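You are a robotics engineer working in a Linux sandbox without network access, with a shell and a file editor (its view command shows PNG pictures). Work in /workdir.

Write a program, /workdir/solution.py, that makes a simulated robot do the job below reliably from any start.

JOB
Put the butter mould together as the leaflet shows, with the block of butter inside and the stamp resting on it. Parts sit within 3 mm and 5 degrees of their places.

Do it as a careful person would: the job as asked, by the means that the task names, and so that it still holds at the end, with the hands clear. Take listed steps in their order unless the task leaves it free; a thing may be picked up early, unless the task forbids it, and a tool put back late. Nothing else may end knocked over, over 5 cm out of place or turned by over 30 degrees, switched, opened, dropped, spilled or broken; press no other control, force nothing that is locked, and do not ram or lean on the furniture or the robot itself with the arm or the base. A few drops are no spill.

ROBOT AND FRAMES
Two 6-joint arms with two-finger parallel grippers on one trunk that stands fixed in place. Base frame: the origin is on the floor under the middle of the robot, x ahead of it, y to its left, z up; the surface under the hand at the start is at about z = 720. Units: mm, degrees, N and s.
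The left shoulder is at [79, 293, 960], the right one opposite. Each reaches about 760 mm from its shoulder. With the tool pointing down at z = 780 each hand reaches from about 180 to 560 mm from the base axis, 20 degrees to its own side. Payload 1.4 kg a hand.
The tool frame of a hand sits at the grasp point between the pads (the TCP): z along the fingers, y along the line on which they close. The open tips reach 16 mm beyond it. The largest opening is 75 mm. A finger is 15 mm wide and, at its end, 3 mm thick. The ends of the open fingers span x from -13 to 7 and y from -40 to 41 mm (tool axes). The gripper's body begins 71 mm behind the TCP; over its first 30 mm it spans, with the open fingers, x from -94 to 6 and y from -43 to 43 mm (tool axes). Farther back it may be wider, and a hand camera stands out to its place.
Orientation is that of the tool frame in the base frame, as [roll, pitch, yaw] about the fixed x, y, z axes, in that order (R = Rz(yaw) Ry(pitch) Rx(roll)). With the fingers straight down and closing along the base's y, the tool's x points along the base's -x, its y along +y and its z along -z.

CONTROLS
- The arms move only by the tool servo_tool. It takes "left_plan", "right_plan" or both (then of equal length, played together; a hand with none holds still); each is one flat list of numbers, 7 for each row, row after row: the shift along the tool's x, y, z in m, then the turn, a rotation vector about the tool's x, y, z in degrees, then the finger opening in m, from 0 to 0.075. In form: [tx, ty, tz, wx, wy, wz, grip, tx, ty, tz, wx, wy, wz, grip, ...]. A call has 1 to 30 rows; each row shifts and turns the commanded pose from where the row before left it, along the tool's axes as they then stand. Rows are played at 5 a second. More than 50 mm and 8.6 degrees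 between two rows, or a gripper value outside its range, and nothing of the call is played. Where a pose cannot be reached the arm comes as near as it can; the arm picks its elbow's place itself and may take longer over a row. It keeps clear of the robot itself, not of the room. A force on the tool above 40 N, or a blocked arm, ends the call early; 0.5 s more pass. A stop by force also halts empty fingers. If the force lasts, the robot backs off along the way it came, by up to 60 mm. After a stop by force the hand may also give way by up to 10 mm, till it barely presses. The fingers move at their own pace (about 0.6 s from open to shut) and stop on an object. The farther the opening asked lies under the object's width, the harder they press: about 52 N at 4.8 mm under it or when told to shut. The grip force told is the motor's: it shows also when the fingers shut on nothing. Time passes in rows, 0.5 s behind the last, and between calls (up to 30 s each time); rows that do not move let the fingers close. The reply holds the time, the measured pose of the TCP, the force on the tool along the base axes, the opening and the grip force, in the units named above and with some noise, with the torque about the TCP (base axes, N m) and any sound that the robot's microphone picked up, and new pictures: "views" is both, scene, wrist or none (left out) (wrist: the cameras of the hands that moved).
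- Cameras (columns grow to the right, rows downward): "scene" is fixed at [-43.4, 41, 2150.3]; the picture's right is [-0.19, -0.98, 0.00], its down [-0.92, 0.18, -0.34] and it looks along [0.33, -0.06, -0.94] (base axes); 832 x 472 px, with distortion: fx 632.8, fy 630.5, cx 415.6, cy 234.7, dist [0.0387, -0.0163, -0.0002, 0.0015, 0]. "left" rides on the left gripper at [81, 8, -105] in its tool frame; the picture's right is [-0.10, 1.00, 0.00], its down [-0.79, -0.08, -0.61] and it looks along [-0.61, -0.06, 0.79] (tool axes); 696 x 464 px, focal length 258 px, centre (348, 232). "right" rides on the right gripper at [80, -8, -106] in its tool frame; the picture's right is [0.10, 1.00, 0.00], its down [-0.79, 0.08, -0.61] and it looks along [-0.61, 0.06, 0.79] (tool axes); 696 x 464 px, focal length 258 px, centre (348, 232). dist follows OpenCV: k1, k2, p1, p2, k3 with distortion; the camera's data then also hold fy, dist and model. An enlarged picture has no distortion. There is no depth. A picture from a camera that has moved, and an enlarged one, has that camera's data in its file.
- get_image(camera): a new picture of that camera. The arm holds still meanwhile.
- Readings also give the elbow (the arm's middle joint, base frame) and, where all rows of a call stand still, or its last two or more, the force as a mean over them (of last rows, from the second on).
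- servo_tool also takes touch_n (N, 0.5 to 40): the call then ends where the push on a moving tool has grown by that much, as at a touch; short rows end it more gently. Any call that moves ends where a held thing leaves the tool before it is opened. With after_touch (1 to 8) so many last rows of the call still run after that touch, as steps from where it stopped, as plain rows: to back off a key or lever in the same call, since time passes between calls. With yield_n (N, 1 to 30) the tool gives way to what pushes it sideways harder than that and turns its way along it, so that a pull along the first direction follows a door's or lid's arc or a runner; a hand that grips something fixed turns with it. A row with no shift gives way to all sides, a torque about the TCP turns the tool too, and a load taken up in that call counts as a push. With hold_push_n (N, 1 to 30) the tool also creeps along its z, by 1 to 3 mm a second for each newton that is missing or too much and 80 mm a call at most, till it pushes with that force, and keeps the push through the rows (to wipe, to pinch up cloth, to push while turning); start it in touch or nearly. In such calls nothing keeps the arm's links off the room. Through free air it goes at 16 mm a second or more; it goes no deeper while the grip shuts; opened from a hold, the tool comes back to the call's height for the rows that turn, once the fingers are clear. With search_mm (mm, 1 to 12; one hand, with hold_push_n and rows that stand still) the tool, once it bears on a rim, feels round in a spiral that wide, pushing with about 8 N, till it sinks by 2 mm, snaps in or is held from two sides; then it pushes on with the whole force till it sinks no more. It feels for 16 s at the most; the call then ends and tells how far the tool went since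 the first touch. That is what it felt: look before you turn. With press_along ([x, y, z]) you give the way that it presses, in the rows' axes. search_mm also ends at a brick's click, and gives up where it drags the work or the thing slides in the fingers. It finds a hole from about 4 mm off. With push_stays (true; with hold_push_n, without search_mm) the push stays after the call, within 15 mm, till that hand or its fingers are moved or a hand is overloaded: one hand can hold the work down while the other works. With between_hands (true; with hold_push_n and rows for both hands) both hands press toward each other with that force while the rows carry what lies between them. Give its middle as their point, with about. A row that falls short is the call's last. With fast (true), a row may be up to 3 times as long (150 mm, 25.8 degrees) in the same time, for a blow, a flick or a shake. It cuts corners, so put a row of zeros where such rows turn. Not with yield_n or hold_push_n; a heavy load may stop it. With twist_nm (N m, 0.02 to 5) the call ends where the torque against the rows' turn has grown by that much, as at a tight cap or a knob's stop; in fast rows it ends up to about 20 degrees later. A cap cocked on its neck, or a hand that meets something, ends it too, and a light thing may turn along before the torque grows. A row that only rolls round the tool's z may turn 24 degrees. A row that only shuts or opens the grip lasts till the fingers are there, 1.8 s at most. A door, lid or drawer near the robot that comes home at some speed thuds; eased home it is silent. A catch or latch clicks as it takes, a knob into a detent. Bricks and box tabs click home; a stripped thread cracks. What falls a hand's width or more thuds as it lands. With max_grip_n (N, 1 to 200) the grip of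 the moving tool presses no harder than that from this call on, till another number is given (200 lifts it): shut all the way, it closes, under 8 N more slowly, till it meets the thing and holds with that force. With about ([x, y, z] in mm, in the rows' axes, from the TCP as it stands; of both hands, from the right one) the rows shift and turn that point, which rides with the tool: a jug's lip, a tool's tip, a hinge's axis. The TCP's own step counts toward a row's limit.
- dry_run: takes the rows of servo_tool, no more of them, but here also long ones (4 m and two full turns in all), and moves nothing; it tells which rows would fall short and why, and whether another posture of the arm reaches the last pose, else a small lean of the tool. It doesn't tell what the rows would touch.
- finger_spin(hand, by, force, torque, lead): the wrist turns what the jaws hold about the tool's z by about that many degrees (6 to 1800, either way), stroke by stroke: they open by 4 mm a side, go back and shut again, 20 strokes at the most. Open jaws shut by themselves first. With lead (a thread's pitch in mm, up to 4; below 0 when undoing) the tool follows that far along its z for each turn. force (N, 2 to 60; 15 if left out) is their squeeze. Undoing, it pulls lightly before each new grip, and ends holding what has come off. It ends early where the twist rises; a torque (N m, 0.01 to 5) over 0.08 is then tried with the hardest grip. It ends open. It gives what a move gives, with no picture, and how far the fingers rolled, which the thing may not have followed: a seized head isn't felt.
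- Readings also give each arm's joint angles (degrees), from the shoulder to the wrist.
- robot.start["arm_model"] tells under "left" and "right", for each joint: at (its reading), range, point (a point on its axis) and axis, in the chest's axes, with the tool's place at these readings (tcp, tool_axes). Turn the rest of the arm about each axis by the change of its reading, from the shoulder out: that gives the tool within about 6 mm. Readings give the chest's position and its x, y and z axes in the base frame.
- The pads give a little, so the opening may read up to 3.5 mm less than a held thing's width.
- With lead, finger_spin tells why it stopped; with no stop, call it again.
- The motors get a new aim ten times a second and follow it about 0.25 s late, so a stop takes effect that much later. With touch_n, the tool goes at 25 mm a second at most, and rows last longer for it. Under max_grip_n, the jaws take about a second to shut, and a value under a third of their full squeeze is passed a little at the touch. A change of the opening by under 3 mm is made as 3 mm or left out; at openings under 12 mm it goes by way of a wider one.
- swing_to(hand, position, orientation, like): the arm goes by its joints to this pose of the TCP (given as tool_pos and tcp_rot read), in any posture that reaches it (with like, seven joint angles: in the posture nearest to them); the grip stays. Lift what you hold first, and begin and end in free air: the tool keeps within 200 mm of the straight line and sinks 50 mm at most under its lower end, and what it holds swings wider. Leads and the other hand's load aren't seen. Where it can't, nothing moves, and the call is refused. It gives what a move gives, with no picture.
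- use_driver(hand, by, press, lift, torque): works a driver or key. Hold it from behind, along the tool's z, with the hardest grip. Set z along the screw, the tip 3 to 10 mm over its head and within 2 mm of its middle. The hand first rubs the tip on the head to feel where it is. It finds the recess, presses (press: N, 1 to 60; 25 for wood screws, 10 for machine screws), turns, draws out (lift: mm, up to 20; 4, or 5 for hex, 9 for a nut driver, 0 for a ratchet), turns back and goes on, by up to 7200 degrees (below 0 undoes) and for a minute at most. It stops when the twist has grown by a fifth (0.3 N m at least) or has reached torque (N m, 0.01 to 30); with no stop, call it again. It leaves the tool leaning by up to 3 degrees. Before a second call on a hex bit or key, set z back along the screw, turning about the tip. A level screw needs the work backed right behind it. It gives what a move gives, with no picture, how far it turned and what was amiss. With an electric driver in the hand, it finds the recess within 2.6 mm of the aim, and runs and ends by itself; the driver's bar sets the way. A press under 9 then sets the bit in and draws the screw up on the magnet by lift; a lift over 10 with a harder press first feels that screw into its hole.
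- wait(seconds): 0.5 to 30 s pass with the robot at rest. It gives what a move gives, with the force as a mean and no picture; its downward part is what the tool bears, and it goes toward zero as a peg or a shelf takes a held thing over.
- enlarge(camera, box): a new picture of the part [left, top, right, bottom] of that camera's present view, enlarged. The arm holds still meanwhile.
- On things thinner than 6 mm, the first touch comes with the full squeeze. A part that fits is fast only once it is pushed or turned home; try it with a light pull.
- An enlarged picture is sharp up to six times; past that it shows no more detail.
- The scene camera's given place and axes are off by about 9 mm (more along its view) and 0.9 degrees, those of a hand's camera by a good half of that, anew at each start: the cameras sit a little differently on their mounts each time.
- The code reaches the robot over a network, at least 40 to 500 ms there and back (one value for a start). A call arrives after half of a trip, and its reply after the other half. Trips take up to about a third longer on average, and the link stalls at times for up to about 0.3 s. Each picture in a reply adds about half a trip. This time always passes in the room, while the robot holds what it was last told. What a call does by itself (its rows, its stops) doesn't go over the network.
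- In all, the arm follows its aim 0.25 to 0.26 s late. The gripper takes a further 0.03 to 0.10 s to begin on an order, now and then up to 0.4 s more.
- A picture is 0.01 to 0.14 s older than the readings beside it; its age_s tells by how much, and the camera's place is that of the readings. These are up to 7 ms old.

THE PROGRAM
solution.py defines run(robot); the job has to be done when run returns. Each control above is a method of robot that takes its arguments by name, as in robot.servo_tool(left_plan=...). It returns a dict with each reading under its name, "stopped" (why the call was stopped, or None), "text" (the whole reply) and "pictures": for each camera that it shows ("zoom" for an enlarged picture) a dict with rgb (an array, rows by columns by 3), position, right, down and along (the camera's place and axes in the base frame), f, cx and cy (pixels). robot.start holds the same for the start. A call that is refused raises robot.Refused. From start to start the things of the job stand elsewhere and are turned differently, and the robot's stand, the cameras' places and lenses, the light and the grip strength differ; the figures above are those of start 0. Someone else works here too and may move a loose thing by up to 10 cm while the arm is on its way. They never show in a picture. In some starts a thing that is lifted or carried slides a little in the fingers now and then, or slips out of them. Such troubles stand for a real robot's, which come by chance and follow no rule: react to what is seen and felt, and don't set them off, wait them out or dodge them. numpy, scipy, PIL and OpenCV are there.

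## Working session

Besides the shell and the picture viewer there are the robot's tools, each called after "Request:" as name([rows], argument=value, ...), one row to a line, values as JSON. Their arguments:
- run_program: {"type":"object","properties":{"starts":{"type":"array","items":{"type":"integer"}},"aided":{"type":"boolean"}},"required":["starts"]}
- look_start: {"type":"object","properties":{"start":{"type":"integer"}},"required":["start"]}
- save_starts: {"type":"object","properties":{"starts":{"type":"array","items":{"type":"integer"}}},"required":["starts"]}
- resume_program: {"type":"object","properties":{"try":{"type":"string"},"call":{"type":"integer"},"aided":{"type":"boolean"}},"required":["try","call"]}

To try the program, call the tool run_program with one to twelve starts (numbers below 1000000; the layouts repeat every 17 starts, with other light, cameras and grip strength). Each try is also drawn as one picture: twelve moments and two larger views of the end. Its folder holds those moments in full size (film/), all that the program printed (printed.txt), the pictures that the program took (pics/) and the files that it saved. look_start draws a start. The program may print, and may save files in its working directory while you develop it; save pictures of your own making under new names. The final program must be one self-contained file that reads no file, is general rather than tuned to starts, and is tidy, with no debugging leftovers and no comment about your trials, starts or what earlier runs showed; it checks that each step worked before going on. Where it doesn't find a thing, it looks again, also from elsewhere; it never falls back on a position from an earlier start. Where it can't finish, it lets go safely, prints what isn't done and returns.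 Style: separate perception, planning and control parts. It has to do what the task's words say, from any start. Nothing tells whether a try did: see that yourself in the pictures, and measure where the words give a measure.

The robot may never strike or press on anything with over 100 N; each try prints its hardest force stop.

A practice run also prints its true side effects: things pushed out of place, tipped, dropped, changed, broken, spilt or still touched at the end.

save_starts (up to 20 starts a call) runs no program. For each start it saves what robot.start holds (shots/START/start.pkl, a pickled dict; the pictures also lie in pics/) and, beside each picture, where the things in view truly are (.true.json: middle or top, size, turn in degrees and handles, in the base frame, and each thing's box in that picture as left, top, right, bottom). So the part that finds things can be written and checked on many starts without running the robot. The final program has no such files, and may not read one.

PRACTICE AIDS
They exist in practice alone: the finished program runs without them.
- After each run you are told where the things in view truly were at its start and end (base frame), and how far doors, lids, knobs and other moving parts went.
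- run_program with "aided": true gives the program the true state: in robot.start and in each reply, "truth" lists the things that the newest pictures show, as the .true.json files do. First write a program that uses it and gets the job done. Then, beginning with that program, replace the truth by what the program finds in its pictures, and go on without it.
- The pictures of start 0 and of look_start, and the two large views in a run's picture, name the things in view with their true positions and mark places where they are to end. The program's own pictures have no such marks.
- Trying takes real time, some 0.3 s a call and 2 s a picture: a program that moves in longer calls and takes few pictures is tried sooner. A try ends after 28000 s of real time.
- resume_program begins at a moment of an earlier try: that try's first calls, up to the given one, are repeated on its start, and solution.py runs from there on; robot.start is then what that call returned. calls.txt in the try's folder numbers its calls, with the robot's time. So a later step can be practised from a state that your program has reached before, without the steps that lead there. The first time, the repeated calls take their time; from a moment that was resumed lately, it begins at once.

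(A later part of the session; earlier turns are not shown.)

```bash
cd /workdir && cat src/80_skills.py
```

```text
class Mishap(Exception):
    """A step did not go as planned."""


class Skills:
    """What the hands can do, each step with its check."""

    ATTEMPTS = 5        # to get a part into its seat with one hold
    STRONG = 200.0      # no limit on the grip

    def __init__(self, robot):
        self.arms = {side: Arm(robot, side) for side in ("left", "right")}
        self.world = World(robot, self.arms)
        self.router, self.planner, self.held_width = Router(self.world), Planner(self.world), 0.0

    # Moving

    def _follow(self, side, path, speed=30.0, free=True):
        arm, hand = self.arms[side], self.world.hands[side]
        done = arm.follow(np.array(path) - hand.link.value, speed, free)
        self.world.follow_arm(arm, not free)
        for load in self.world.borne_by(hand):
            if hand.width < 0.6 * self.held_width:
                self.world.lose(load)
                raise Mishap(f"the {load.name} left the fingers")
        if not done:
            raise Mishap(f"the {side} arm was stopped: {arm.reply['stopped'] or 'out of reach'}")

    def travel(self, side, goal):
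        path = self.router.route(side, goal)
        if path is None:
            raise Mishap(f"the {side} arm has no free way")
        self._follow(side, path)

    def _travel_to(self, side, tool):
        self.travel(side, self.router.within_reach(side, tool))

    def park(self, side):
        arm = self.arms[side]
        if np.abs(self.world.hands[side].joints - POST).max() > 8:
            self.travel(side, POST)
        if arm.adrift:
            arm.anchor()
            self.world.follow_arm(arm, False)

    def _glide(self, side, tools, speed=8.0, free=False):
        """Moves the tool on straight lines through some poses."""
        tools, dense = [self.world.hands[side].pose] + list(tools), []
        for start, end in zip(tools, tools[1:]):
            count = 1 + int(np.linalg.norm(end[:3, 3] - start[:3, 3]) / 25)
            dense += [between(start, end, (step + 1) / count) for step in range(count)]
        self._follow(side, self.router.within_reach(side, np.array(dense)), speed, free)

    def _settle(self, side, tool, point, tolerance):
        """Comes down to a pose from just above, again until a point on the tool is within tolerance."""
        hand = self.world.hands[side]
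        above, target = self.router.within_reach(side, shift(z=(7, 0)) @ tool)
        for _ in range(5):
            self._follow(side, [above, target], 5)
            miss = apply(hand.pose, point) - apply(hand.linkage.forward(target), point)
            if np.linalg.norm(miss * (1, 1, 0.6)) < tolerance:
                return

    def _grip(self, side, opening, force=STRONG):
        self.arms[side].grip(float(opening), force)
        self.world.follow_arm(self.arms[side], False)

    def rise(self, side):
        """Takes a hand, with whatever it holds, straight up from the work."""
        hand = self.world.hands[side]
        if not self.world.borne_by(hand) and hand.width < 6:
            self._grip(side, 10)
        if hand.pose[2, 3] < TABLE + 160:
            self._glide(side, [shift(z=TABLE + 170 - hand.pose[2, 3]) @ hand.pose])

    # Looking

    def _see(self, side, thing):
        """Brings the belief about a thing up to date; a thing that is not found near its place is lost."""
        world, support = self.world, None
        for camera, factor in ((side, 0), (side, 12), (other(side), 5)):
            world.loosen(thing.root, factor)
            support = world.look(camera, world.family(thing))[thing] or 0
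            if support > (world.GOOD_FIT if factor else world.SURE_FIT):
                return
        if not isinstance(thing.parent, Hand):
            world.lose(thing)
        raise Mishap(f"the {thing.name} is not where it was")

    def _see_mould(self, side, part, seat):
        """Looks at a part and the mould with both hands' cameras; gives the part's supports."""
        world, base = self.world, self.world.base
        things = list(dict.fromkeys(world.family(base) + [part]))
        focus = np.vstack([part.corners, apply(base.pose @ seat, part.shape.corners)])
        looks = [world.look(other(side), things, np.vstack([focus, base.corners])), world.look(side, things, focus)]
        if max(look[base] or 0 for look in looks) < world.GOOD_FIT:
            self._see(side, base)
        return [look[part] for look in looks if look[part] is not None]

    # Taking and letting go

    def take(self, carry):
        """Closes a hand on a thing; a part is then lifted clear."""
        world, thing, side = self.world, carry.thing, carry.side
        hand, planned = world.hands[side], thing.pose

        def tool(share=0.0):
            return hover(thing.pose @ carry.taken, share)

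        def see():
            self._see(side, thing)
            if (offset(thing.pose, planned) > (30, 15)).any():
                raise Mishap(f"the {thing.name} lies otherwise than thought")

        self.park(other(side))
        self._grip(side, min(carry.width + thing.kind.play, FULL_OPENING))
        self._travel_to(side, tool(1))
        world.jostle(thing, 3)
        see()
        self._glide(side, [tool(0.5)], 12, free=True)
        see()
        self._settle(side, tool(0.38), PAD, min(2.0, 0.3 * (hand.width - carry.width)))
        self._glide(side, [tool()], 6)
        see()
        found, rise = to_twist(inverse(tool()) @ hand.pose), Planner.LIFT
        if abs(found[2]) > 6:
            raise Mishap(f"the fingers did not get round the {thing.name}")
        self._grip(side, 0, thing.kind.force)
        if abs(hand.width - carry.width + 1) > 4:
            self._grip(side, min(carry.width + thing.kind.play, FULL_OPENING))
            raise Mishap(f"the fingers did not close on the {thing.name}")
        if thing.parent is world.base:
            rise += thing.kind.fit.rim
        self.held_width, bearer = hand.width, thing.root
        world.put(thing, hand, inverse(carry.held @ from_twist(found * (1, 0, 1, 0, 1, 0))), HELD, 2)
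        if thing.kind.fit:
            self._glide(side, [shift(z=rise) @ hand.pose], 6)
            world.jostle(bearer, 2)
            self._see(side, thing)

    def let_go(self, thing, parent=None):
        """Opens the hand that holds a thing and backs it off. The thing is then borne by `parent`, or by the table."""
        world, hand = self.world, thing.parent
        self.arms[hand.name].relax()
        self._grip(hand.name, release_opening(hand.width + 2))
        if parent:
            world.put(thing, parent, inverse(parent.pose) @ thing.pose, LEANING, 2)
        else:
            world.put(thing, None, lying_pose(thing.kind, thing.pose), LYING, 4)
        self._glide(hand.name, [shift(z=22) @ hand.pose @ shift(z=-25)])

    # Putting down

    def deliver(self, carry):
        """Brings a held thing to its seat or place."""
        if carry.seat is not None:
            return self._insert(carry.thing, carry.side, carry.seat)
        thing, side = carry.thing, carry.side
        if thing.kind.fit:
            self._travel_to(side, shift(z=Planner.LIFT + 10) @ carry.place @ inverse(thing.link.value))
            self.world.loosen(thing, 2)
            self.world.look(side, [thing] + self.world.known_near(thing))
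            self._glide(side, shift(z=(8, -5)) @ carry.place @ inverse(thing.link.value), 5)
        else:
            self._glide(side, slide_path(thing.pose, carry.place) @ inverse(thing.link.value))
        self.let_go(thing)
        self._see(side, thing)

    def _tool_for(self, part, place):
        """The tool's pose that brings a held part to a place in the base's frame."""
        return self.world.base.pose @ place @ inverse(part.link.value)

    def _off_seat(self, part, seat):
        """How far each corner of a part lies from where it would in a seat."""
        return apply(inverse(self.world.base.pose) @ part.pose, part.shape.corners) - apply(seat, part.shape.corners)

    def _insert(self, part, side, seat):
        world, fit = self.world, part.kind.fit
        self.park(other(side))
        self._travel_to(side, self._tool_for(part, shift(z=fit.rim + 32) @ seat))
        for attempt in range(self.ATTEMPTS):
            world.loosen(part, 2.5)
            world.jostle(world.base, 2.5)
            if max(self._see_mould(side, part, seat), default=0) < world.SURE_FIT:
                self._see(side, part)
            ways = self.planner.entries(part, seat)
            if not ways:
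                break
            poses = ways[attempt % len(ways)][1]
            self._line_up(part, side, seat, poses[0])
            self._feel_along(part, side, seat, poses[1:])
            if self._push_home(part, side, seat):
                self.let_go(part, world.base)
                return self._check_seated(part, side, seat)
            self._glide(side, [shift(z=fit.rim + 22 - self._off_seat(part, seat)[:, 2].min()) @ world.hands[side].pose], 6)
        raise Mishap(f"the {part.name} does not go in as it is held")

    def _line_up(self, part, side, seat, place):
        """Brings a part's lowest corner to just over the gap that it is to enter."""
        lowest = apply(place, part.shape.corners)[:, 2].argmin()
        wanted = apply(place, part.shape.corners[lowest]) - apply(seat, part.shape.corners[lowest])
        for height in (7, 0, 0, 0):
            corner = apply(part.link.value, part.shape.corners[lowest])
            self._settle(side, self._tool_for(part, shift(z=height) @ place), corner, 2.0 if height else 1.0)
            self._see_mould(side, part, seat)
            if not height and np.linalg.norm((self._off_seat(part, seat)[lowest] - wanted) * (1, 1, 0.4)) < 1.4:
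                return

    def _feel_along(self, part, side, seat, places):
        """Moves a part through some poses in which it touches the mould, and then looks where both have got to."""
        self._glide(side, self._tool_for(part, np.array(places)), 4)
        self.world.loosen(part, 1.5)
        self.world.jostle(self.world.base, 2.5)
        self._see_mould(side, part, seat)

    def _push_home(self, part, side, seat):
        """Lowers a part that has entered the mould, rocking it where it sticks; tells whether it got there."""
        fit, height, stalls = part.kind.fit, self._off_seat(part, seat)[:, 2].max(), 0
        while height > fit.drop + 2.5:
            if height > fit.rim - 3.5 or stalls > 2:
                return False
            goal = shift(z=max(height - 26, fit.drop - fit.press)) @ seat
            rocks = [goal @ turn(axis, angle) for axis in "xyz" for angle in (1.5, -1.5)] if stalls else []
            self._feel_along(part, side, seat, rocks + [goal])
            before, height = height, self._off_seat(part, seat)[:, 2].max()
            stalls += height > before - 3
        return True

    def _check_seated(self, part, side, seat):
        """Makes sure that a released part lies in its seat; otherwise notes where it does lie."""
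        world, released = self.world, shift(z=-part.kind.fit.drop) @ part.link.value
        world.jostle(world.base, 1.5)
        world.put_in_seat(part, seat)
        if np.mean(self._see_mould(side, part, seat) or 0) > world.SURE_FIT:
            return
        world.put(part, world.base, released, LEANING, 3)
        seen = max(self._see_mould(side, part, seat), default=0) > world.GOOD_FIT
        if seen and (offset(part.link.value, seat) < (3, 4)).all():
            return world.put_in_seat(part, seat)
        if not seen:
            world.lose(part)
        raise Mishap(f"the {part.name} is not in its seat")
```

```bash
cd /workdir && cat src/90_job.py dev/harness.py
```

```text
# ----------------------------------------------------------------------------
# The job
# ----------------------------------------------------------------------------

class Job:
    """Works through the leaflet's steps, and starts anew from what it sees when one goes wrong."""

    MOST_CARRIES, MOST_REPEATS = 45, 5

    def __init__(self, robot):
        self.robot, self.skills, self.mishaps = robot, Skills(robot), collections.Counter()
        self.world, self.planner = self.skills.world, self.skills.planner
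        self.unsettled, self.tries = False, 0

    def run(self):
        self._begin()
        for _ in range(self.MOST_CARRIES):
            try:
                if not self._advance():
                    break
            except (Mishap, self.robot.Refused) as mishap:
                print(f"Trouble: {mishap}")
                self.unsettled = True
                self.mishaps[str(mishap)] += 1
                if self.mishaps[str(mishap)] > self.MOST_REPEATS:
                    break
        self._withdraw()
        self._report()

    def _begin(self):
        for side in self.world.hands:
            calibrated = self.world.calibrate(self.world.cameras[side])
            self.skills.park(side)
            if not calibrated:
                self.world.calibrate(self.world.whole_view(side))

    def _advance(self):
        """Makes the next carry; tells whether there was one to make."""
        if self.unsettled:
            self._step_back()
        self._locate()
        held = self.world.held()
        self.tries = self.tries + 1 if held else 0
        carry = self.planner.onward(held, may_seat=self.tries < 2) if held else self.planner.next_carry()
        if carry is None:
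            return False
        if not np.isfinite(carry.cost):
            raise Mishap("no hand has a way to make the next step")
        if not held:
            try:
                self.skills.take(carry)
            except Mishap:
                self.planner.discourage(carry)
                raise
        self.skills.deliver(carry)
        return True

    def _step_back(self):
        """Frees the hands from whatever they were doing; a part stays in the fingers."""
        held = self.world.held()
        if held and not held.kind.fit:
            self.skills.let_go(held)
        for side in self.world.hands:
            self.skills.rise(side)
        for side, arm in self.skills.arms.items():
            if arm.adrift:
                self.skills.park(side)
        self.unsettled = False

    def _missing(self):
        return [thing for thing in self.world.lost() if thing is self.world.base or thing.kind.fit or self.world.borne_by(thing)]

    def _locate(self):
        """Finds what is lost: from the posts, and then from one lookout after another."""
        world, skills = self.world, self.skills
        if not self._missing():
            return
        for side in world.hands:
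            skills.park(side)
        world.survey()
        for posture, side in itertools.product(LOOKOUTS, world.hands):
            if self._missing():
                skills.park(other(side))
                skills.travel(side, posture)
                world.survey()
        world.note_ground()
        if self._missing():
            raise Mishap(f"the {self._missing()[0].name} is nowhere to be seen")

    def _withdraw(self):
        """Puts down what is still held and takes both hands clear."""
        for _ in range(3):
            try:
                self._step_back()
                held = self.world.held()
                if held:
                    self.skills.deliver(self.planner.onward(held, may_seat=False))
                for side in self.world.hands:
                    self.skills.park(side)
                return
            except (Mishap, self.robot.Refused) as mishap:
                print(f"Trouble: {mishap}")

    def _report(self):
        undone = [part.name for part in self.world.loose_parts()]
        print("Not in place: " + ", ".join(undone) if undone else "The mould is put together.")


def run(robot):
    Job(robot).run()
import pickle,time,os,traceback
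np.set_printoptions(precision=1,suppress=True,linewidth=200)
LOG=open('log.txt','w',buffering=1); COUNT=[0]; CALLS=[0]; STATE={'t':0,'truth':{}}
def log(*a): print('[%d %.0fs]'%(CALLS[0],STATE['t']),*a,file=LOG)
NAMES={'base':'butter mould base','side board':'grooved side board','end board':'dark end board','hoop':'mould hoop','butter':'block of cold butter','stamp':'butter stamp','slab':'butter slab','long rack':'long board rack','short rack':'short board rack'}
SHORT={'base':'B','side board':'S','end board':'E','hoop':'H','butter':'Bu','stamp':'St','slab':'Sl','long rack':'LR','short rack':'SR','leaflet':'Lf'}
class Spy:
    def __init__(s,r): s._r=r; s.start=r.start; s.Refused=r.Refused
    def __getattr__(s,n):
        f=getattr(s._r,n)
        def g(**k):
            CALLS[0]+=1; out=f(**k); STATE['t']=out.get('time_s',STATE['t'])
            if out.get('truth'): STATE['truth']=out['truth']
            if out.get('stopped') or any('out of reach' in x for x in out): log('STOP',n,out.get('stopped'),[(x,out[x]) for x in out if 'reach' in x])
            snd=[(x,out[x]) for x in out if 'sound' in x or 'heard' in x or 'micro' in x]
            if snd: log('SOUND',snd)
            return out
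        return g
def truth_error(w,th):
    T=[t for t in STATE['truth'] if t['name']==NAMES.get(th.name)]; B=[t for t in STATE['truth'] if t['name']==NAMES['base']]
    if not T: return ''
    mid=lambda x:apply(x.pose,(x.shape.corners.min(0)+x.shape.corners.max(0))/2)
    c=mid(th); t=min(T,key=lambda t:np.linalg.norm(c-t['centre'])); e=c-t['centre']
    if B and th is not w.base and not w.base.lost and np.linalg.norm(c-mid(w.base))<170: return '<%.0f,%.0f,%.0f>'%tuple(e-(mid(w.base)-B[0]['centre']))
    return '(%.0f,%.0f,%.0f)'%tuple(e)
def overlay(world,view,bodies,text):
    im=np.clip(view.image,0,255).astype(np.uint8)[...,::-1].copy(); bodies=[b for b in bodies if not b.root.lost]
    if bodies:
        for u in EdgeSamples(world.belief,view,bodies,world.occluders(view.camera)).pixel: cv2.circle(im,tuple(np.int32(u*16)),12,(255,255,0),-1,cv2.LINE_AA,4)
    cv2.rectangle(im,(0,0),(8*len(text),18),(0,0,0),-1); cv2.putText(im,text,(4,14),0,0.45,(255,255,255),1)
    cv2.imwrite('ov_%03d.jpg'%COUNT[0],im,[cv2.IMWRITE_JPEG_QUALITY,80])
def wrap(cls,name,before=None,after=None):
    f=getattr(cls,name)
    def g(self,*a,**k):
        if before: before(self,*a,**k)
        try: r=f(self,*a,**k)
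        except Mishap as e:
            if not getattr(e,'logged',0): e.logged=1; log('MISHAP',e,'in',name)
            raise
        if after: after(self,r,*a,**k)
        return r
    setattr(cls,name,g)
def after_fit(self,sup,view,bodies):
    COUNT[0]+=1; s=' '.join('%s=%s'%(SHORT[b.name],'-' if v is None else '%.2f'%v) for b,v in sup.items())
    overlay(self,view,bodies,f'{COUNT[0]} {view.camera} {s}')
    log('   look',COUNT[0],view.camera[0],s,' '.join(SHORT[b.name]+truth_error(self,b) for b in (bodies[:1]+bodies[1:][-1:]) if truth_error(self,b)))
wrap(World,'fit',after=after_fit)
wrap(World,'find',after=lambda s,r,th,*a:log(' find',th.name,r,th.pose[:3,3] if r else '','%.0f tilt %.0f'%(heading(th.pose),tilt(th.pose)) if r else '',truth_error(s,th) if r else ''))
def after_survey(self,pics):
    for p in pics: COUNT[0]+=1; overlay(self,p.view,self.known(),f'{COUNT[0]} survey {p.view.camera}')
    log(' survey',COUNT[0],'lost',[t.name for t in self.lost()])
wrap(World,'survey',after=after_survey)
wrap(World,'calibrate',after=lambda s,r,v:log('calibrate',v.camera,r))
def show(c):
    if c is None or c.thing is None: return str(c and 'NO WAY')
    return '%s %s cost %.1f %s %s'%(c.thing.name,c.side,c.cost,'' if c.taken is None else to_twist(c.taken@DOWN),'SEAT %s'%c.seat[:2,3] if c.seat is not None else 'TABLE %s %s'%(c.place[:2,3],offset(c.place,c.thing.pose)))
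wrap(Planner,'next_carry',after=lambda s,r:log('=== PLAN',show(r)))
wrap(Planner,'onward',after=lambda s,r,*a,**k:log('=== ONWARD',show(r)))
wrap(Skills,'take',after=lambda s,r,c:log(' taken, width',s.held_width,'in hand',to_twist(c.held@c.thing.link.value)))
def rel(s,r,side,part,seat): log('  REL',to_twist(inverse(seat)@inverse(s.world.base.pose)@part.pose),'base',s.world.base.pose[:2,3],'%.1f'%heading(s.world.base.pose))
wrap(Skills,'_see_mould',after=rel)
for n in ('_line_up','_feel_along','let_go','_check_seated','rise','deliver'): wrap(Skills,n,before=lambda s,*a,n=n,**k:log(' >',n))
wrap(Skills,'_push_home',after=lambda s,r,*a:log(' > push_home',r))
wrap(Skills,'_check_seated',after=lambda s,r,p,*a:log(' SEATED',p.name))
wrap(Skills,'travel'); wrap(Job,'_advance')
_run=run
def run(robot):
    t=time.time()
    try: _run(Spy(robot))
    except Exception: log(traceback.format_exc()); print('CRASH',traceback.format_exc()[-600:])
    log('END real %.0f s'%(time.time()-t))
```

```bash
cd /workdir && cat src/20_shape.py src/22_linkage.py src/24_hand.py src/25_room.py src/26_parts.py
```

```text
# ----------------------------------------------------------------------------
# Models of the robot and of the parts
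# ----------------------------------------------------------------------------

class Shape:
    """A solid made of boxes, with points sampled along its edges. A knob is round and dark, and gives no edges."""

    def __init__(self, boxes, knob=(), radius=0.0, spacing=4.0):
        self.boxes, self.knob = np.array(boxes), np.array(knob)
        self.solid = np.array(list(boxes) + list(knob))
        self.radius = radius
        self.corners = box_corners(self.solid).reshape(-1, 3)
        self.balls = fill_with_balls(self.solid)
        samples = [sample for axis in range(3) for sample in self._edges_along(axis, spacing)]
        self.points, self.along, self.face_a, self.face_b, self.convex, self.edge = (
            np.array(column) for column in zip(*samples))
        self.edge = np.unique(self.edge, axis=0, return_inverse=True)[1].ravel()

    def _edges_along(self, axis, spacing):
        """Where one, or three, of the four quadrants round a grid line are solid, it is an edge."""
        along, across, upward = np.roll(np.eye(3), -axis, axis=0)
        cuts = [np.unique(self.boxes @ direction) for direction in (along, across, upward)]
        signs = np.array([(1, 1), (1, -1), (-1, 1), (-1, -1)])
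        for b, c in itertools.product(cuts[1], cuts[2]):
            origin = b * across + c * upward
            probes = origin + 0.01 * signs @ np.array([across, upward])
            spans = [(low, high, tuple(box_distance(self.boxes, probes + along * (low + high) / 2) < 0))
                     for low, high in zip(cuts[0], cuts[0][1:])]
            for filled, run in itertools.groupby(spans, key=lambda span: span[2]):
                if sum(filled) not in (1, 3):
                    continue
                run, convex = list(run), sum(filled) == 1
                low, high = run[0][0] + self.radius + 1, run[-1][1] - self.radius - 1
                out = -signs[filled.index(True)] if convex else signs[filled.index(False)]
                count = max(2, round((high - low) / spacing))
                for t in low + (np.arange(count) + 0.5) / count * (high - low):
                    yield origin + t * along, along, out[0] * across, out[1] * upward, convex, (axis, b, c, low)

    def edges_from(self, eye):
        """The edge samples that face `eye`: their indices, their places, and which are outline."""
        rays = eye - self.points
        front_a, front_b = (rays * self.face_a).sum(1) > 0, (rays * self.face_b).sum(1) > 0
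        facing = np.where(self.convex, front_a | front_b, front_a & front_b)
        outline, points = front_a != front_b, self.points
        if self.radius:
            bisector = self.face_a + self.face_b
            sideways = np.cross(rays, self.along)
            sideways *= np.sign((sideways * bisector).sum(1, keepdims=True))
            normal = np.where(outline[:, None], sideways, bisector)
            normal /= np.linalg.norm(normal, axis=1, keepdims=True) + 1e-9
            points = points + self.radius * (normal - bisector)
        index = np.flatnonzero(facing)
        return index, points[index], outline[index]


class Linkage:
    """The kinematics of one arm. Joint angles run from the shoulder out; all methods take arrays."""

    UPPER_ARM, FOREARM, WRIST, SHOULDER_OFFSET, STRAIGHT_ELBOW = 264.0, 252.25, 74.0, 20.0, 13.76
    TOOL = shift(44.0, 0.0, 166.27)
    LOW = np.array([-148, -88, 22, -88, 2, -118.0])
    HIGH = np.array([173, 118, 175, 88, 178, 118.0])

    def __init__(self, side):
        self.sign = 1 if side == "right" else -1
        self.root = np.array([60, -300 * self.sign, 960.0])

    def frames(self, joints):
        """Frames at the shoulder, the elbow, the forearm's end, the wrist and the tool; z runs along each link."""
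        q = np.moveaxis(np.asarray(joints, float), -1, 0)
        shoulder = shift(*self.root) @ turn("z", self.sign * q[0]) @ shift(self.SHOULDER_OFFSET) @ turn("y", q[1])
        elbow = shoulder @ shift(z=self.UPPER_ARM) @ turn("y", q[2] - self.STRAIGHT_ELBOW)
        knuckle = elbow @ shift(z=self.FOREARM) @ turn("y", q[3] + self.STRAIGHT_ELBOW)
        wrist = knuckle @ shift(z=self.WRIST) @ turn("x", self.sign * (q[4] - 90))
        return shoulder, elbow, knuckle, wrist, wrist @ turn("z", self.sign * q[5]) @ self.TOOL

    def forward(self, joints):
        return self.frames(joints)[-1]

    def inverse(self, tool, spare=0.0):
        """The joint angles for a tool pose; beyond reach, those of the arm `spare` mm short of straight."""
        wrist = tool @ inverse(self.TOOL)
        x, y, z = np.moveaxis(wrist[..., :3, 3] - self.root, -1, 0)
        azimuth = np.degrees(np.arctan2(y, x))
        local = turn("z", -azimuth) @ wrist
        pitch = np.arctan2(local[..., 0, 2], local[..., 2, 2]) % (2 * math.pi)
        sideways = -np.degrees(np.arcsin(np.clip(local[..., 1, 2], -1, 1)))
        roll = np.degrees(np.arctan2(local[..., 1, 0], local[..., 1, 1]))
        out, up = np.hypot(x, y) - self.SHOULDER_OFFSET - self.WRIST * np.sin(pitch), z - self.WRIST * np.cos(pitch)
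        a, b = self.UPPER_ARM, self.FOREARM
        span = np.minimum(np.hypot(out, up), a + b - spare)
        bend = np.arccos(np.clip((span ** 2 - a * a - b * b) / (2 * a * b), -1, 1))
        lean = np.degrees(np.arctan2(out, up) - np.arctan2(b * np.sin(bend), a + b * np.cos(bend)))
        elbow = np.degrees(bend) + self.STRAIGHT_ELBOW
        return np.stack([self.sign * azimuth, lean, elbow, np.degrees(pitch) - lean - elbow,
                         90 + self.sign * sideways, self.sign * roll], axis=-1)

    def margin(self, joints):
        """How many degrees the tightest joint is from the end of its range."""
        return np.minimum(joints - self.LOW, self.HIGH - joints).min(axis=-1)

    def jacobian(self, joints):
        """The tool's twist, in its own frame, for one degree of each joint."""
        steps = inverse(self.forward(joints)) @ self.forward(joints + 1e-3 * np.eye(6))
        return np.vstack([steps[:, :3, 3].T, np.degrees(steps[:, (2, 0, 1), (1, 2, 0)]).T]) / 1e-3

TABLE = 720.0
FULL_OPENING = 75.0
DOWN = pose(np.diag([-1.0, 1.0, -1.0]))
PAD = np.array([-3.0, 0.0, 6.0])

# A finger in the tool's frame, from its tip back: z, the x of its back edge, and its thickness.
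FINGER = np.array([(16, -4.8, 2.5), (11, -9.4, 3.5), (6, -14.0, 4.4), (0, -18.9, 5.5), (-8, -23.9, 6.8),
                   (-14, -27.7, 8.7), (-20, -31.6, 11.3), (-30, -41, 15.5), (-40, -56, 19.7), (-50, -72, 26),
                   (-60, -95, 32)])
FINGER_FRONT = 6.0
HAND_BODY = [box((-95, 7), 96, (-90, -60)), box((-74, -14), 60, (-200, -90))]
HAND_CAMERA = [box((-14, 78), 24, (-122, -106)), box((74, 102), 42, (-128, -100))]
ARM_LINKS = [box(84, 76, (-40, 300)), box(84, 76, (-40, 288)), box((-100, 36), 68, (-30, 106))]


def finger_boxes(opening):
    return [box((back, FINGER_FRONT + 1), (sign * opening / 2, sign * (opening / 2 + thickness + 0.5)), (low, high + 0.5))
            for sign in (1, -1) for (high, _, _), (low, back, thickness) in zip(FINGER, FINGER[1:])]


FINGER_BALLS = np.array([(x, sign * thickness / 2, min(z, 16 - thickness / 2), thickness / 2)
                         for sign in (1, -1) for z, back, thickness in FINGER
                         for x in np.linspace(back + thickness / 2, FINGER_FRONT - thickness / 2, 4)])
HAND_BALLS = np.vstack([FINGER_BALLS, fill_with_balls(HAND_BODY + HAND_CAMERA) + (0, 0, 0, 3)])
HAND_BALL_SIDES = np.r_[np.sign(FINGER_BALLS[:, 1]), np.zeros(len(HAND_BALLS) - len(FINGER_BALLS))]
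LINK_BALLS = [fill_with_balls([link]) + (0, 0, 0, 6) for link in ARM_LINKS]


class FingerOutline:
    """The outline of the two fingers as their own camera sees it; it serves as a Shape."""

    radius = 0.0

    def __init__(self, opening):
        back = [(x, 0, z) for z, x, _ in FINGER[:7]]
        front = [(FINGER_FRONT, 0, FINGER[0, 0])] + [(FINGER_FRONT, thickness, z) for z, _, thickness in FINGER[:9]]
        pieces = np.array([pair for line in (back, front) for pair in zip(line, line[1:])]) + (0, opening / 2, 0)
        pieces = np.vstack([pieces, pieces * (1, -1, 1)])
        self.edge = np.repeat(np.arange(len(pieces)), 3)
        self.along = (pieces[:, 1] - pieces[:, 0])[self.edge]
        self.points = pieces[self.edge, 0] + self.along * np.tile((0.2, 0.5, 0.8), len(pieces))[:, None]
        self.face_a = self.face_b = np.zeros_like(self.points)

    def edges_from(self, eye):
        return np.arange(len(self.points)), self.points, np.ones(len(self.points), bool)

def placed_balls(frames, balls):
    centres = apply(frames, balls[..., :3])
    return np.concatenate([centres, np.broadcast_to(balls[..., 3:], centres.shape[:-1] + (1,))], axis=-1)


def hand_balls(tools, openings):
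    apart = np.multiply.outer(np.multiply.outer(openings, HAND_BALL_SIDES / 2), (0, 1, 0, 0))
    return placed_balls(tools, HAND_BALLS + apart)


def clearance(balls, solids, enough=60.0):
    """For each set of balls, the gap to the nearest solid. A solid is a pose and its boxes."""
    flat = balls.reshape(-1, 4)
    gaps = np.full(len(flat), enough)
    for frame, boxes in solids:
        local = apply(inverse(frame), flat[:, :3])
        beyond = np.maximum(boxes[:, 0].min(axis=0) - local, local - boxes[:, 1].max(axis=0)).max(axis=1)
        near = np.flatnonzero(beyond - flat[:, 3] < gaps)
        gaps[near] = np.minimum(gaps[near], box_distance(boxes, local[near]) - flat[near, 3])
    return gaps.reshape(balls.shape[:-1]).min(axis=-1, initial=enough)
# Each material's colours from full light to deep shade, where the table looks like TABLE_COLOUR, and their scatter.
Material = collections.namedtuple("Material", "shades scatter")
TABLE_COLOUR = (160, 134, 104)
TABLE_TOP = Material(((185, 157, 124), TABLE_COLOUR, (120, 97, 70)), 3.5)
PALE_WOOD = Material(((265, 220, 165), (225, 182, 132), (180, 138, 85), (110, 78, 36)), 6)
RACK_WOOD = Material(((205, 165, 116), (159, 124, 80), (106, 76, 34), (70, 45, 10)), 5)
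ORANGE_WOOD = Material(((230, 170, 116), (160, 102, 42), (115, 68, 15), (80, 44, 5)), 7)
DARK_WOOD = Material(((135, 100, 86), (105, 66, 40), (81, 45, 12), (52, 27, 4)), 7)
RED = Material(((220, 100, 90), (150, 55, 42), (80, 16, 4)), 14)
YELLOW = Material(((278, 258, 180), (235, 215, 130), (200, 180, 80), (150, 124, 44)), 10)
WHITE = Material(((290, 285, 272), (225, 215, 200), (175, 167, 155)), 7)
BROWN_INK = Material(((200, 150, 90), (140, 80, 35), (100, 35, 20)), 14)
MATERIALS = (TABLE_TOP, PALE_WOOD, RACK_WOOD, ORANGE_WOOD, DARK_WOOD, RED, YELLOW, WHITE, BROWN_INK)

Grasps = collections.namedtuple("Grasps", "tools width cost")
PITCHES = range(-60, 61, 10)
ROLL_SHARES = np.array([0, -0.5, 0.5, -1, 1])
ROLL_COSTS = 1.5 * ROLL_SHARES ** 2


def pinches(spots, roll=0.0, rest=np.eye(4)):
    """Tool poses in a part's frame, for spots (x, y, z, yaw, width, cost) where the pads meet it as it lies at `rest`.

    A pitch leans the hand within the pads' plane. Each grasp has a row of rolls, which lean it across; the part follows
    the pads as they shut, so it is always held as by the first of the row.
    """
    rows = np.array([spot + way for spot in spots for way in itertools.product((0, 180), PITCHES)], float)
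    x, y, z, yaw, width, cost, flip, pitch = rows.T
    upright, lean = inverse(rest) @ shift(x, y, z) @ turn("z", yaw + flip) @ DOWN, turn("y", pitch) @ shift(*-PAD)
    return Grasps(upright[:, None] @ turn("x", roll * ROLL_SHARES) @ lean[:, None], width, cost + (pitch / 30) ** 2)


def slanted(grasps):
    """Makes each roll a grasp of its own, for a thing that stays flat on the table under a light grip."""
    return Grasps(grasps.tools.reshape(-1, 1, 4, 4), np.repeat(grasps.width, len(ROLL_SHARES)),
                  np.add.outer(grasps.cost, ROLL_COSTS).ravel())


def joined(*sets):
    return Grasps(*map(np.concatenate, zip(*sets)))


@dataclasses.dataclass(eq=False)
class Fit:
    """How a part goes into the mould. Poses are in the base's frame."""

    seats: tuple                # its places; each lists the poses that are as good as one another
    slack: tuple                # how loosely it sits there (mm, degrees)
    rim: float                  # how far above its seat it first meets the mould
    corner: tuple               # the corner of its underside that goes in first
    entry: tuple                # rows of: that corner's offset (out along x, out along y, up), then pitch, roll and yaw
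    press: float = 6.0          # how far beyond the seat the soft arm is sent to press it home
    drop: float = 0.0           # how far above the seat the fingers have to let go of it


@dataclasses.dataclass(eq=False)
class Kind:
    """A sort of thing. Its frame lies in the middle of its underside, with x along its length."""

    name: str
    shape: Shape
    material: Material
    grasps: Grasps = None
    fit: Fit = None
    rests: tuple = (np.eye(4),)     # the ways in which it can lie on the table
    play: float = 24.0              # how much wider than the part the fingers open to take it
    force: float = 200.0            # the most that they may squeeze it
    marks: tuple = ()               # another material, and the boxes where it shows


def frame_boxes(outer, inner, heights):
    """Four walls round a rectangular opening."""
    return ([box(outer[0], (sign * inner[1] / 2, sign * outer[1] / 2), heights) for sign in (1, -1)]
            + [box((sign * inner[0] / 2, sign * outer[0] / 2), outer[1], heights) for sign in (1, -1)])


def rack_shape(length, width, spacing, gap):
    rails = [box(length, (centre + sign * gap, centre + sign * (gap + 7)), (0, 24))
             for centre in (spacing, -spacing) for sign in (1, -1)]
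    return Shape([box(length, width, (0, RACK_FLOOR))] + rails)


def both_ways(seat):
    return seat, seat @ turn("z", 180)


def on_side(width, height):
    return shift(0, -height / 2, width / 2) @ turn("x", -90)


def on_end(length, height):
    return tuple(shift(-sign * height / 2, 0, length / 2) @ turn("y", sign * 90) for sign in (1, -1))


RACK_FLOOR, SLOT_FLOOR, BASE_TOP = 8.0, 12.0, 22.0

BASE = Kind(
    "base",
    Shape([box(230, 140, (0, SLOT_FLOOR)), box(230, 54, (0, BASE_TOP))] + frame_boxes((230, 140), (161, 80), (0, BASE_TOP))),
    PALE_WOOD,
    pinches([(x, y, 25, 0, width, (x / 50) ** 2 + abs(y) / 30) for x in (-60, -30, 0, 30, 60)
             for y, width in ((0, 54), (55, 30), (-55, 30))]),
    play=9.0)
SIDE_BOARD = Kind(
    "side board",
    Shape([box(131.6, (-1, 6), (0, 70)), box(93, 12, (0, 70))]
          + [box((sign * 57.5, sign * end), 12, (0, height)) for sign in (1, -1) for end, height in ((65.8, 70), (80, 54))]),
    ORANGE_WOOD,
    joined(pinches([(sign * x, 0, z, 0, 12, (x / 45) ** 2) for x, z in ((20, 55), (36, 55), (55, 55), (68, 44))
                    for sign in (1, -1)] + [(0, 0, 55, 0, 12, 0)], 6),
           pinches([(x, 0, 14, 0, 70, 0) for x in (-30, 0, 30)], rest=on_side(12, 70))),
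    Fit(seats=tuple((turn("z", yaw) @ shift(0, 33.5, SLOT_FLOOR),) for yaw in (0, 180)),
        slack=(0.35, 0.35, 0.15, 1.0, 0.1, 0.15), rim=10.0, corner=(80, 6),
        entry=((-6, -3, 13, 4, 8, 0), (-6, -3, 5, 4, 8, 0), (-6, 4, 3, 4, 8, 0), (-6, 2, 1, 4, 0, 0), (4, 0, 0, 4, 0, 0),
               (3, 0, -3, 0, 0, 0))),
    rests=(np.eye(4), on_side(12, 70), *on_end(160, 54)))
END_BOARD = Kind(
    "end board",
    Shape([box(64, 10, (0, 60))], spacing=3.0),
    DARK_WOOD,
    joined(pinches([(x, 0, z, 0, 10, (x / 12) ** 2 + (z - 46) / 8) for x in (-8, -4, 0, 4, 8) for z in (46, 53)], 6),
           pinches([(0, y, 12, 90, 64, 0) for y in (0, 12)], rest=on_side(10, 60))),
    Fit(seats=tuple(both_ways(shift(x, 0, BASE_TOP) @ turn("z", 90)) for x in (52, -52)),
        slack=(0.5, 0.5, 0.15, 0.4, 0.2, 0.4), rim=60.0, corner=(32, 5),
        entry=((-2, -3, 63, 8, 8, 0), (-2, -3, 55, 8, 8, 0), (-2, 3, 52, 8, 8, 0), (0, 1, 50, 8, 0, 0), (1.5, 0, 48, 0, 0, 2),
               (1.5, 0, 47, 0, 0, -2), (0.5, 0, 45, 0, 0, 0))),
    rests=(np.eye(4), on_side(10, 60)))
HOOP = Kind(
    "hoop",
    Shape(frame_boxes((158, 104), (134.5, 80.5), (0, 16))),
    RED,
    pinches([(x, y, z, 90, 11.75, (y / 12) ** 2 + (z - 14) / 4) for x in (73.1, -73.1) for y in (-8, 0, 8) for z in (14, 17)], 14),
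    Fit(seats=(both_ways(shift(z=SLOT_FLOOR + 54)),), slack=(1.0, 0.7, 0.2, 0.2, 0.2, 0.4), rim=16.0, corner=(67.25, 40.25),
        entry=((3, 4, 19, 2, 5, 0), (3, 4, 10, 2, 5, 0), (-3, -3, 8, 2, 5, 0), (-2, -2, 4, 0, 0, 0), (0, 0, -3, 0, 0, 0))),
    play=18.0)
BUTTER = Kind(
    "butter",
    Shape([box(88, 50, (0, 46))], radius=3.0, spacing=3.0),
    YELLOW,
    joined(pinches([(x, 0, 45, 0, 50, (x / 10) ** 2) for x in (-10, 0, 10)], 8),
           pinches([(x, 0, 35, 0, 46, 1) for x in (-10, 0, 10)], rest=on_side(50, 46))),
    Fit(seats=(both_ways(shift(z=BASE_TOP)),), slack=(1.8, 1.5, 0.5, 0.5, 0.5, 1.5), rim=60.0, corner=(44, 25),
        entry=((0, 0, 64, 0, 0, 0), (0, 0, 45, 0, 0, 0), (0, 0, 28, 0, 0, 0)), press=0.0, drop=28.0),
    rests=(np.eye(4), on_side(50, 46), *on_end(88, 46)), play=25.0, force=6.0)
STAMP = Kind(
    "stamp",
    Shape([box(91, 52, (0, 10))], knob=[box(24, 24, (10, 58)), box(16, 30, (10, 58)), box(30, 16, (10, 58))], spacing=3.0),
    PALE_WOOD,
    pinches([(0, 0, 48, yaw, 30, 0) for yaw in range(0, 180, 15)]),
    Fit(seats=(both_ways(shift(z=BASE_TOP + 46)),), slack=(1.0, 1.0, 0.8, 0.6, 0.6, 1.0), rim=14.0, corner=(45.5, 26),
        entry=((-2, -2, 17, 3, 5, 0), (-2, -2, 9, 3, 5, 0), (2.5, 2.5, 7, 3, 5, 0), (1.5, 1.5, 4, 0, 0, 0), (0, 0, -1, 0, 0, 0)),
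        press=3.0),
    rests=(np.eye(4), shift(0, -20, 27.7) @ turn("x", -105)), play=28.0, marks=(DARK_WOOD, [box(20, 20, (26, 56))]))
LONG_RACK = Kind("long rack", rack_shape(130, 124, 40, 7), RACK_WOOD,
                 slanted(pinches([(x, y, 23.5, 0, 28, (x / 50) ** 2) for x in (-45, -22, 0, 22, 45) for y in (40, -40)], 9)),
                 play=20.0, force=15.0)
SHORT_RACK = Kind("short rack", rack_shape(80, 104, 30, 6), RACK_WOOD,
                  slanted(pinches([(x, y, 23.5, 0, 26, (x / 30) ** 2) for x in (-22, 0, 22) for y in (30, -30)], 9)),
                  play=20.0, force=15.0)
SLAB = Kind("slab", Shape([box(140, 100, (0, 10))]), WHITE)
LEAFLET = Kind("leaflet", Shape([box(420, (0, 2), (0, 305))], spacing=8.0), WHITE, rests=(turn("x", -30),),
               marks=(BROWN_INK, [box((x - 24, x + 24), (0, 1), (z - 12, z + 12))
                                  for x, z in ((-151, 192), (-51, 202), (50, 78), (152, 66))]))

RACKS = {LONG_RACK: (SIDE_BOARD, 40), SHORT_RACK: (END_BOARD, 30)}
STEPS = (SIDE_BOARD, END_BOARD, HOOP, BUTTER, STAMP)
```

```bash
cd /workdir && cat src/40_world.py
```

```text
class JointLink(Link):
    """An arm. Its value is how far the true joint angles lie from the readings."""

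    def __init__(self, linkage, reading):
        super().__init__(np.zeros(6))
        self.linkage, self.reading = linkage, reading

    def matrix(self):
        return self.linkage.forward(self.reading + self.value)

    def basis(self):
        return self.linkage.jacobian(self.reading + self.value)

    def moved(self, value, change):
        return value + change


class Hand(Body):
    """What is believed about one arm and its fingers."""

    def __init__(self, side, link):
        super().__init__(side, None, link)
        self.linkage, self.width = link.linkage, FULL_OPENING

    @property
    def joints(self):
        return self.link.reading + self.link.value

    def solids(self, with_camera=True):
        *links, _, tool = self.linkage.frames(self.joints)
        gripper = finger_boxes(self.width) + HAND_BODY + (HAND_CAMERA if with_camera else [])
        return [(frame, link[None]) for frame, link in zip(links, ARM_LINKS)] + [(tool, np.array(gripper))]


# How freely a thing can shift (mm) and turn (degrees) where it is.
LYING = np.array([1, 1, 0.05, 0.02, 0.02, 0.6])
LEANING = np.array([1, 1, 1, 1.5, 1.5, 1])
RACKED = np.array([1.5, 0.6, 0.15, 0.8, 0.15, 0.4])
HELD = np.array([1, 0.3, 1, 0.4, 1, 0.4])


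class Thing(Body):
    """A thing of the job. Its parent is the hand, rack or base that bears it; None for the table."""

    def __init__(self, kind, link):
        super().__init__(kind.name, kind.shape, link)
        self.kind, self.freedom, self.lost, self.seat = kind, LYING, True, None

    @property
    def root(self):
        return self.parent if isinstance(self.parent, Thing) else self

    @property
    def solid(self):
        return self.pose, self.shape.solid

    @property
    def corners(self):
        return apply(self.pose, self.shape.corners)

    @property
    def pivot(self):
        """The axes, in its own frame, to which its freedom refers."""
        if isinstance(self.parent, Hand):
            return inverse(self.link.value) @ shift(*PAD)
        return np.eye(4) if self.parent else pose(self.link.value[:3, :3].T)


def lying_pose(kind, place):
    """The pose on the table into which a thing sinks from a pose just over it."""
    rest = max(kind.rests, key=lambda rest: (place @ inverse(rest))[2, 2])
    level = place @ inverse(rest)
    return shift(level[0, 3], level[1, 3], TABLE) @ turn("z", heading(level)) @ rest


def camera_pose(picture):
    left, _, right = np.linalg.svd(np.array([picture["right"], picture["down"], picture["along"]], float).T)
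    return pose(left @ right, picture["position"])


class World:
    """Where the things, the hands and the cameras are believed to be."""

    JOINT_ERROR = np.array([0.8, 1.2, 1.5, 2.2, 2.2, 2.2])
    GOOD_FIT, SURE_FIT, CLEAR_FIT, PLAIN_FIT = 0.5, 0.68, 0.75, 0.82
    FINEST_PIXEL = 0.28

    def __init__(self, robot, arms):
        self.robot, self.belief, self.rng = robot, Belief(), np.random.default_rng(0)
        pictures = robot.start["pictures"]
        chains = {"scene": [self.belief.add(Link(camera_pose(pictures["scene"])), (8, 8, 16, 1, 1, 1))]}
        self.hands, self.things, self.ground = {}, [], np.zeros((0, 3))
        for side, arm in arms.items():
            link = self.belief.add(JointLink(arm.linkage, arm.joints), self.JOINT_ERROR)
            mount = Link(inverse(link.matrix()) @ camera_pose(pictures[side]))
            self.hands[side], chains[side] = Hand(side, link), [link, self.belief.add(mount, (4, 4, 7, 0.4, 0.4, 0.4))]
        self.cameras = {name: View(name, pictures[name], chain) for name, chain in chains.items()}
        for kind in (BASE, LONG_RACK, SHORT_RACK, HOOP, LEAFLET, BUTTER, STAMP, SLAB):
            thing = self._add(kind)
            if kind in RACKS:
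                board, spacing = RACKS[kind]
                for sign in (1, -1):
                    self.put(self._add(board), thing, shift(0, sign * spacing, RACK_FLOOR), RACKED, 1.5)
        self.base = self.all(BASE)[0]

    # What is where

    def _add(self, kind):
        self.things.append(Thing(kind, self.belief.add(Link(np.eye(4)), np.zeros(6))))
        return self.things[-1]

    def all(self, kind):
        return [thing for thing in self.things if thing.kind is kind]

    def known(self):
        return [thing for thing in self.things if not thing.root.lost]

    def lost(self):
        return [thing for thing in self.things if thing.lost]

    def borne_by(self, body):
        return [thing for thing in self.things if thing.parent is body]

    def held(self):
        return next((thing for thing in self.things if isinstance(thing.parent, Hand)), None)

    def known_near(self, thing):
        """The other things that can show in a close picture of one."""
        return [one for one in self.known() if one is not thing and np.linalg.norm((one.pose - thing.pose)[:3, 3]) < 180]

    def family(self, thing):
        """A thing with what it stands in, and whatever else stands in that."""
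        return [thing.root] + self.borne_by(thing.root)

    def loose_parts(self):
        """The parts that are not in their seats, in the order of the steps."""
        return [part for kind in STEPS for part in self.all(kind) if part.seat is None]

    def open_seats(self, kind):
        taken = [part.seat for part in self.all(kind)]
        return [index for index, seat in enumerate(kind.fit.seats) if not any(a is b for a in seat for b in taken)]

    def solids(self, without=()):
        return [thing.solid for thing in self.known() if thing not in without]

    def occluders(self, camera, without=()):
        return self.solids(without) + [solid for side, hand in self.hands.items() for solid in hand.solids(side != camera)]

    def put(self, thing, parent, place, freedom, doubt=1.0):
        """Notes that a thing now lies at about `place` in its parent's frame."""
        thing.parent, thing.freedom, thing.lost, thing.seat = parent, np.asarray(freedom), False, None
        self.belief.reset(thing.link, place)
        self.loosen(thing, doubt)

    def put_in_seat(self, part, seat):
        self.put(part, self.base, seat, part.kind.fit.slack)
        part.seat = seat

    def lose(self, thing):
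        thing.parent, thing.lost, thing.seat = None, True, None

    def loosen(self, thing, factor):
        self.belief.loosen(thing.link, factor * thing.freedom, thing.pivot)

    def jostle(self, thing, factor):
        """Allows for a thing having been pushed about, along with what is seated in it."""
        self.loosen(thing.root, factor)
        for member in self.borne_by(thing.root):
            if member.seat is None:
                self.loosen(member, 0.5)
            else:
                self.put_in_seat(member, member.seat)

    def follow_arm(self, arm, strained):
        """Takes an arm's new readings; the joints' errors change with its posture and its load."""
        hand = self.hands[arm.side]
        travel = np.abs(arm.joints - hand.link.reading)
        if travel.max() > 0.15:
            share = 0.1 + 0.1 * strained + 0.004 * (travel + travel.max())
            self.belief.loosen(hand.link, self.JOINT_ERROR * np.minimum(share, 0.6))
        hand.link.reading, hand.width = arm.joints, arm.width

    def note_ground(self):
        """Remembers where things have stood: between those places the table is known to be."""
        corners = np.vstack([self.ground] + [thing.corners for thing in self.known() if thing.parent is None])
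        self.ground = corners[corners[:, 2] < TABLE + 15]

    # Pictures

    def whole_view(self, camera):
        return View(camera, self.robot.get_image(camera=camera)["pictures"][camera], self.cameras[camera].chain)

    def close_view(self, camera, points, margin):
        """A new view, enlarged on some points with `margin` mm round them; None if they are out of sight."""
        whole = self.cameras[camera]
        seen = apply(inverse(whole.pose), points)
        pixels, pixel_size = whole.pixels(seen), max(np.median(seen[:, 2]), 50) / whole.focal[0]
        pad = 4 + margin / pixel_size
        low, high = np.maximum(pixels.min(axis=0) - pad, 0), np.minimum(pixels.max(axis=0) + pad, whole.size)
        if (high - low).min() < 8 or seen[:, 2].max() < 50:
            return None
        size = np.maximum(high - low, whole.size * np.clip(self.FINEST_PIXEL / pixel_size, 1 / 6, 1))
        low = np.clip((low + high - size) / 2, 0, whole.size - size)
        reply = self.robot.enlarge(camera=camera, box=[int(edge) for edge in np.r_[low, low + size]])
        return View(camera, reply["pictures"]["zoom"], whole.chain)

    def calibrate(self, view):
        """Finds how a hand's camera sits on its mount, from the fingers that it sees."""
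        hand, prior = self.hands[view.camera], self.belief.save()
        fingers = Body("fingers", FingerOutline(hand.width), hand.link)
        (share, _), = fit_edges(self.belief, view, [fingers], list, self.rng)
        if share < self.SURE_FIT:
            self.belief.restore(prior)
        self.belief.loosen(view.chain[1], (0.3, 0.3, 0.4, 0.1, 0.1, 0.1))
        return share >= self.SURE_FIT

    def _fit_once(self, view, things):
        supports, prior = {}, self.belief.save()
        while things:
            results = fit_edges(self.belief, view, things, lambda: self.occluders(view.camera), self.rng)
            supports.update({thing: share if count >= 15 else None for thing, (share, count) in zip(things, results)})
            good = [thing for thing in things if supports[thing] is None or supports[thing] >= self.GOOD_FIT]
            if len(good) == len(things):
                break
            self.belief.restore(prior)
            things = good
        return supports

    def fit(self, view, things):
        """Fits things to a view. Gives each one's support, or None where too little of it is in sight.

        Things that fit badly get a second chance with more freedom.
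        """
        self.belief.loosen(view.chain[-1], (0.05, 0.05, 0.05, 0.02, 0.02, 0.02))
        prior = self.belief.save()
        supports = self._fit_once(view, things)
        doubtful = [thing for thing in things if supports[thing] is not None and supports[thing] < self.SURE_FIT]
        if doubtful:
            first = self.belief.save()
            self.belief.restore(prior)
            for thing in doubtful:
                self.loosen(thing, 5)
            if view.camera in self.hands:
                self.belief.loosen(view.chain[0], 0.3 * self.JOINT_ERROR)
            second = self._fit_once(view, things)
            gains = {thing: (second[thing] or 0) - support for thing, support in supports.items() if support is not None}
            if sum(gains.values()) > 0.15 and any((second[thing] or 0) > self.SURE_FIT for thing in doubtful):
                return second
            self.belief.restore(first)
        return supports

    def look(self, camera, things, focus=None):
        """Takes a close picture of some things and brings the belief up to date with it."""
        doubt = max(self.belief.spread(thing.chain, self.cameras[camera].chain)[:3].max() for thing in things)
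        focus = np.vstack([thing.corners for thing in things]) if focus is None else focus
        view = self.close_view(camera, focus, 8 + 2 * doubt)
        if view is None:
            return dict.fromkeys(things)
        supports = self.fit(view, things)
        for thing in things:
            free = thing.seat is None and not isinstance(thing.parent, Hand)
            if thing.kind is SIDE_BOARD and free and (supports[thing] or 0) > self.GOOD_FIT:
                self._check_grooves(view, thing)
        return supports

    def _check_grooves(self, view, board):
        """Turns a side board's model round if the picture shows the grooves on its other face."""
        place, evidence = board.link.value, []
        for board.link.value in (place @ turn("z", 180), place):
            evidence.append(edge_evidence(self.belief, view, board, self.occluders(view.camera)))
        if evidence[0] > evidence[1] + 8:
            self.put(board, board.parent, place @ turn("z", 180), board.freedom)

    # Searching

    def colour_views(self, cameras):
        return [ColourMaps(self.whole_view(camera), self.occluders(camera)) for camera in cameras]

    def _candidates(self, thing, pictures):
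        """What the colours of some pictures suggest for a lost thing, the best first: picture, template, rest, pose."""
        ranked, distinct = [], []
        for colours in pictures:
            colours.discount(self.occluders(colours.view.camera))
        for rest in thing.kind.rests:
            template = Template([(thing.kind, rest)] + [(one.kind, one.link.value) for one in self.borne_by(thing)], self.rng)
            ranked += [(score - 0.05 * (rest is not thing.kind.rests[0]), (colours, template, rest, place @ rest))
                       for colours in pictures for score, place in template.likely_places(colours, self.rng) if score > 0.5]
        for _, candidate in sorted(ranked, key=lambda pair: -pair[0]):
            outline = apply(candidate[-1], thing.shape.corners)
            if all(np.linalg.norm(outline[:, None] - seen, axis=2).min(axis=1).max() > 15
                   for seen, other in distinct if other[0] is candidate[0]):
                distinct.append((outline, candidate))
        return [candidate for _, candidate in distinct]

    def _try_place(self, thing, candidate, freedom, pictures):
        """Fits a thing to all pictures, beginning at a candidate; tells how well edges and colours bear it out."""
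        (source, template, rest, place), family, ratings = candidate, self.family(thing), []
        self.put(thing, None, place, freedom, 5)
        self.belief.loosen(thing.link, (80, 80, 0, 0, 0, 4), thing.pivot)
        self.belief.sighted(thing.chain, source.view.chain, 5 + np.ptp(thing.shape.corners) / 60)
        for colours in sorted(pictures, key=lambda picture: picture is not source):
            shares = [share for share in self._fit_once(colours.view, family).values() if share is not None]
            match = template.match(colours, thing.pose @ inverse(rest), [member.solid for member in family],
                                   self.occluders(colours.view.camera, family))
            if shares and match is not None:
                ratings.append(math.sqrt(np.mean(shares) * match))
            if not ratings or ratings[0] < self.GOOD_FIT:
                return 0.0
        room = clearance(placed_balls(thing.pose, thing.shape.balls), self.solids(family))
        return (sum(ratings) + 0.5 * self.SURE_FIT) / (len(ratings) + 0.5) if room > -6 else 0.0

    def find(self, thing, pictures, least=SURE_FIT):
        """Looks for a lost thing in pictures of one moment, and checks the find on a close one."""
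        may_lean = thing.kind is BUTTER or thing.kind is LEAFLET
        freedoms = (LEANING,) if may_lean else (LYING, LEANING) if thing.kind.fit else (LYING,)
        prior, trials = self.belief.save(), []
        for freedom, candidate in itertools.product(freedoms, self._candidates(thing, pictures)[:6]):
            rating = self._try_place(thing, candidate, freedom, pictures)
            trials.append((rating, candidate[0].view.camera, freedom, self.belief.save()))
            self.belief.restore(prior)
            if rating > self.PLAIN_FIT:
                break
        for rating, camera, thing.freedom, state in sorted(trials, key=lambda trial: -trial[0])[:2]:
            self.belief.restore(state)
            if rating > least and (self.look(camera, self.family(thing))[thing] or 0) > self.GOOD_FIT:
                return True
        self.belief.restore(prior)
        self.lose(thing)
        return False

    def survey(self):
        """Finds what it can. The scene camera's plain finds serve to line the hands' cameras up with it."""
        scene, *others = pictures = self.colour_views(self.cameras)
        for thing in self.lost():
            if thing.kind in (BASE, HOOP, *RACKS):
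                self.find(thing, [scene], self.CLEAR_FIT)
        for colours in others:
            self.fit(colours.view, self.known())
        for thing in self.lost():
            self.find(thing, pictures)
        return pictures
```

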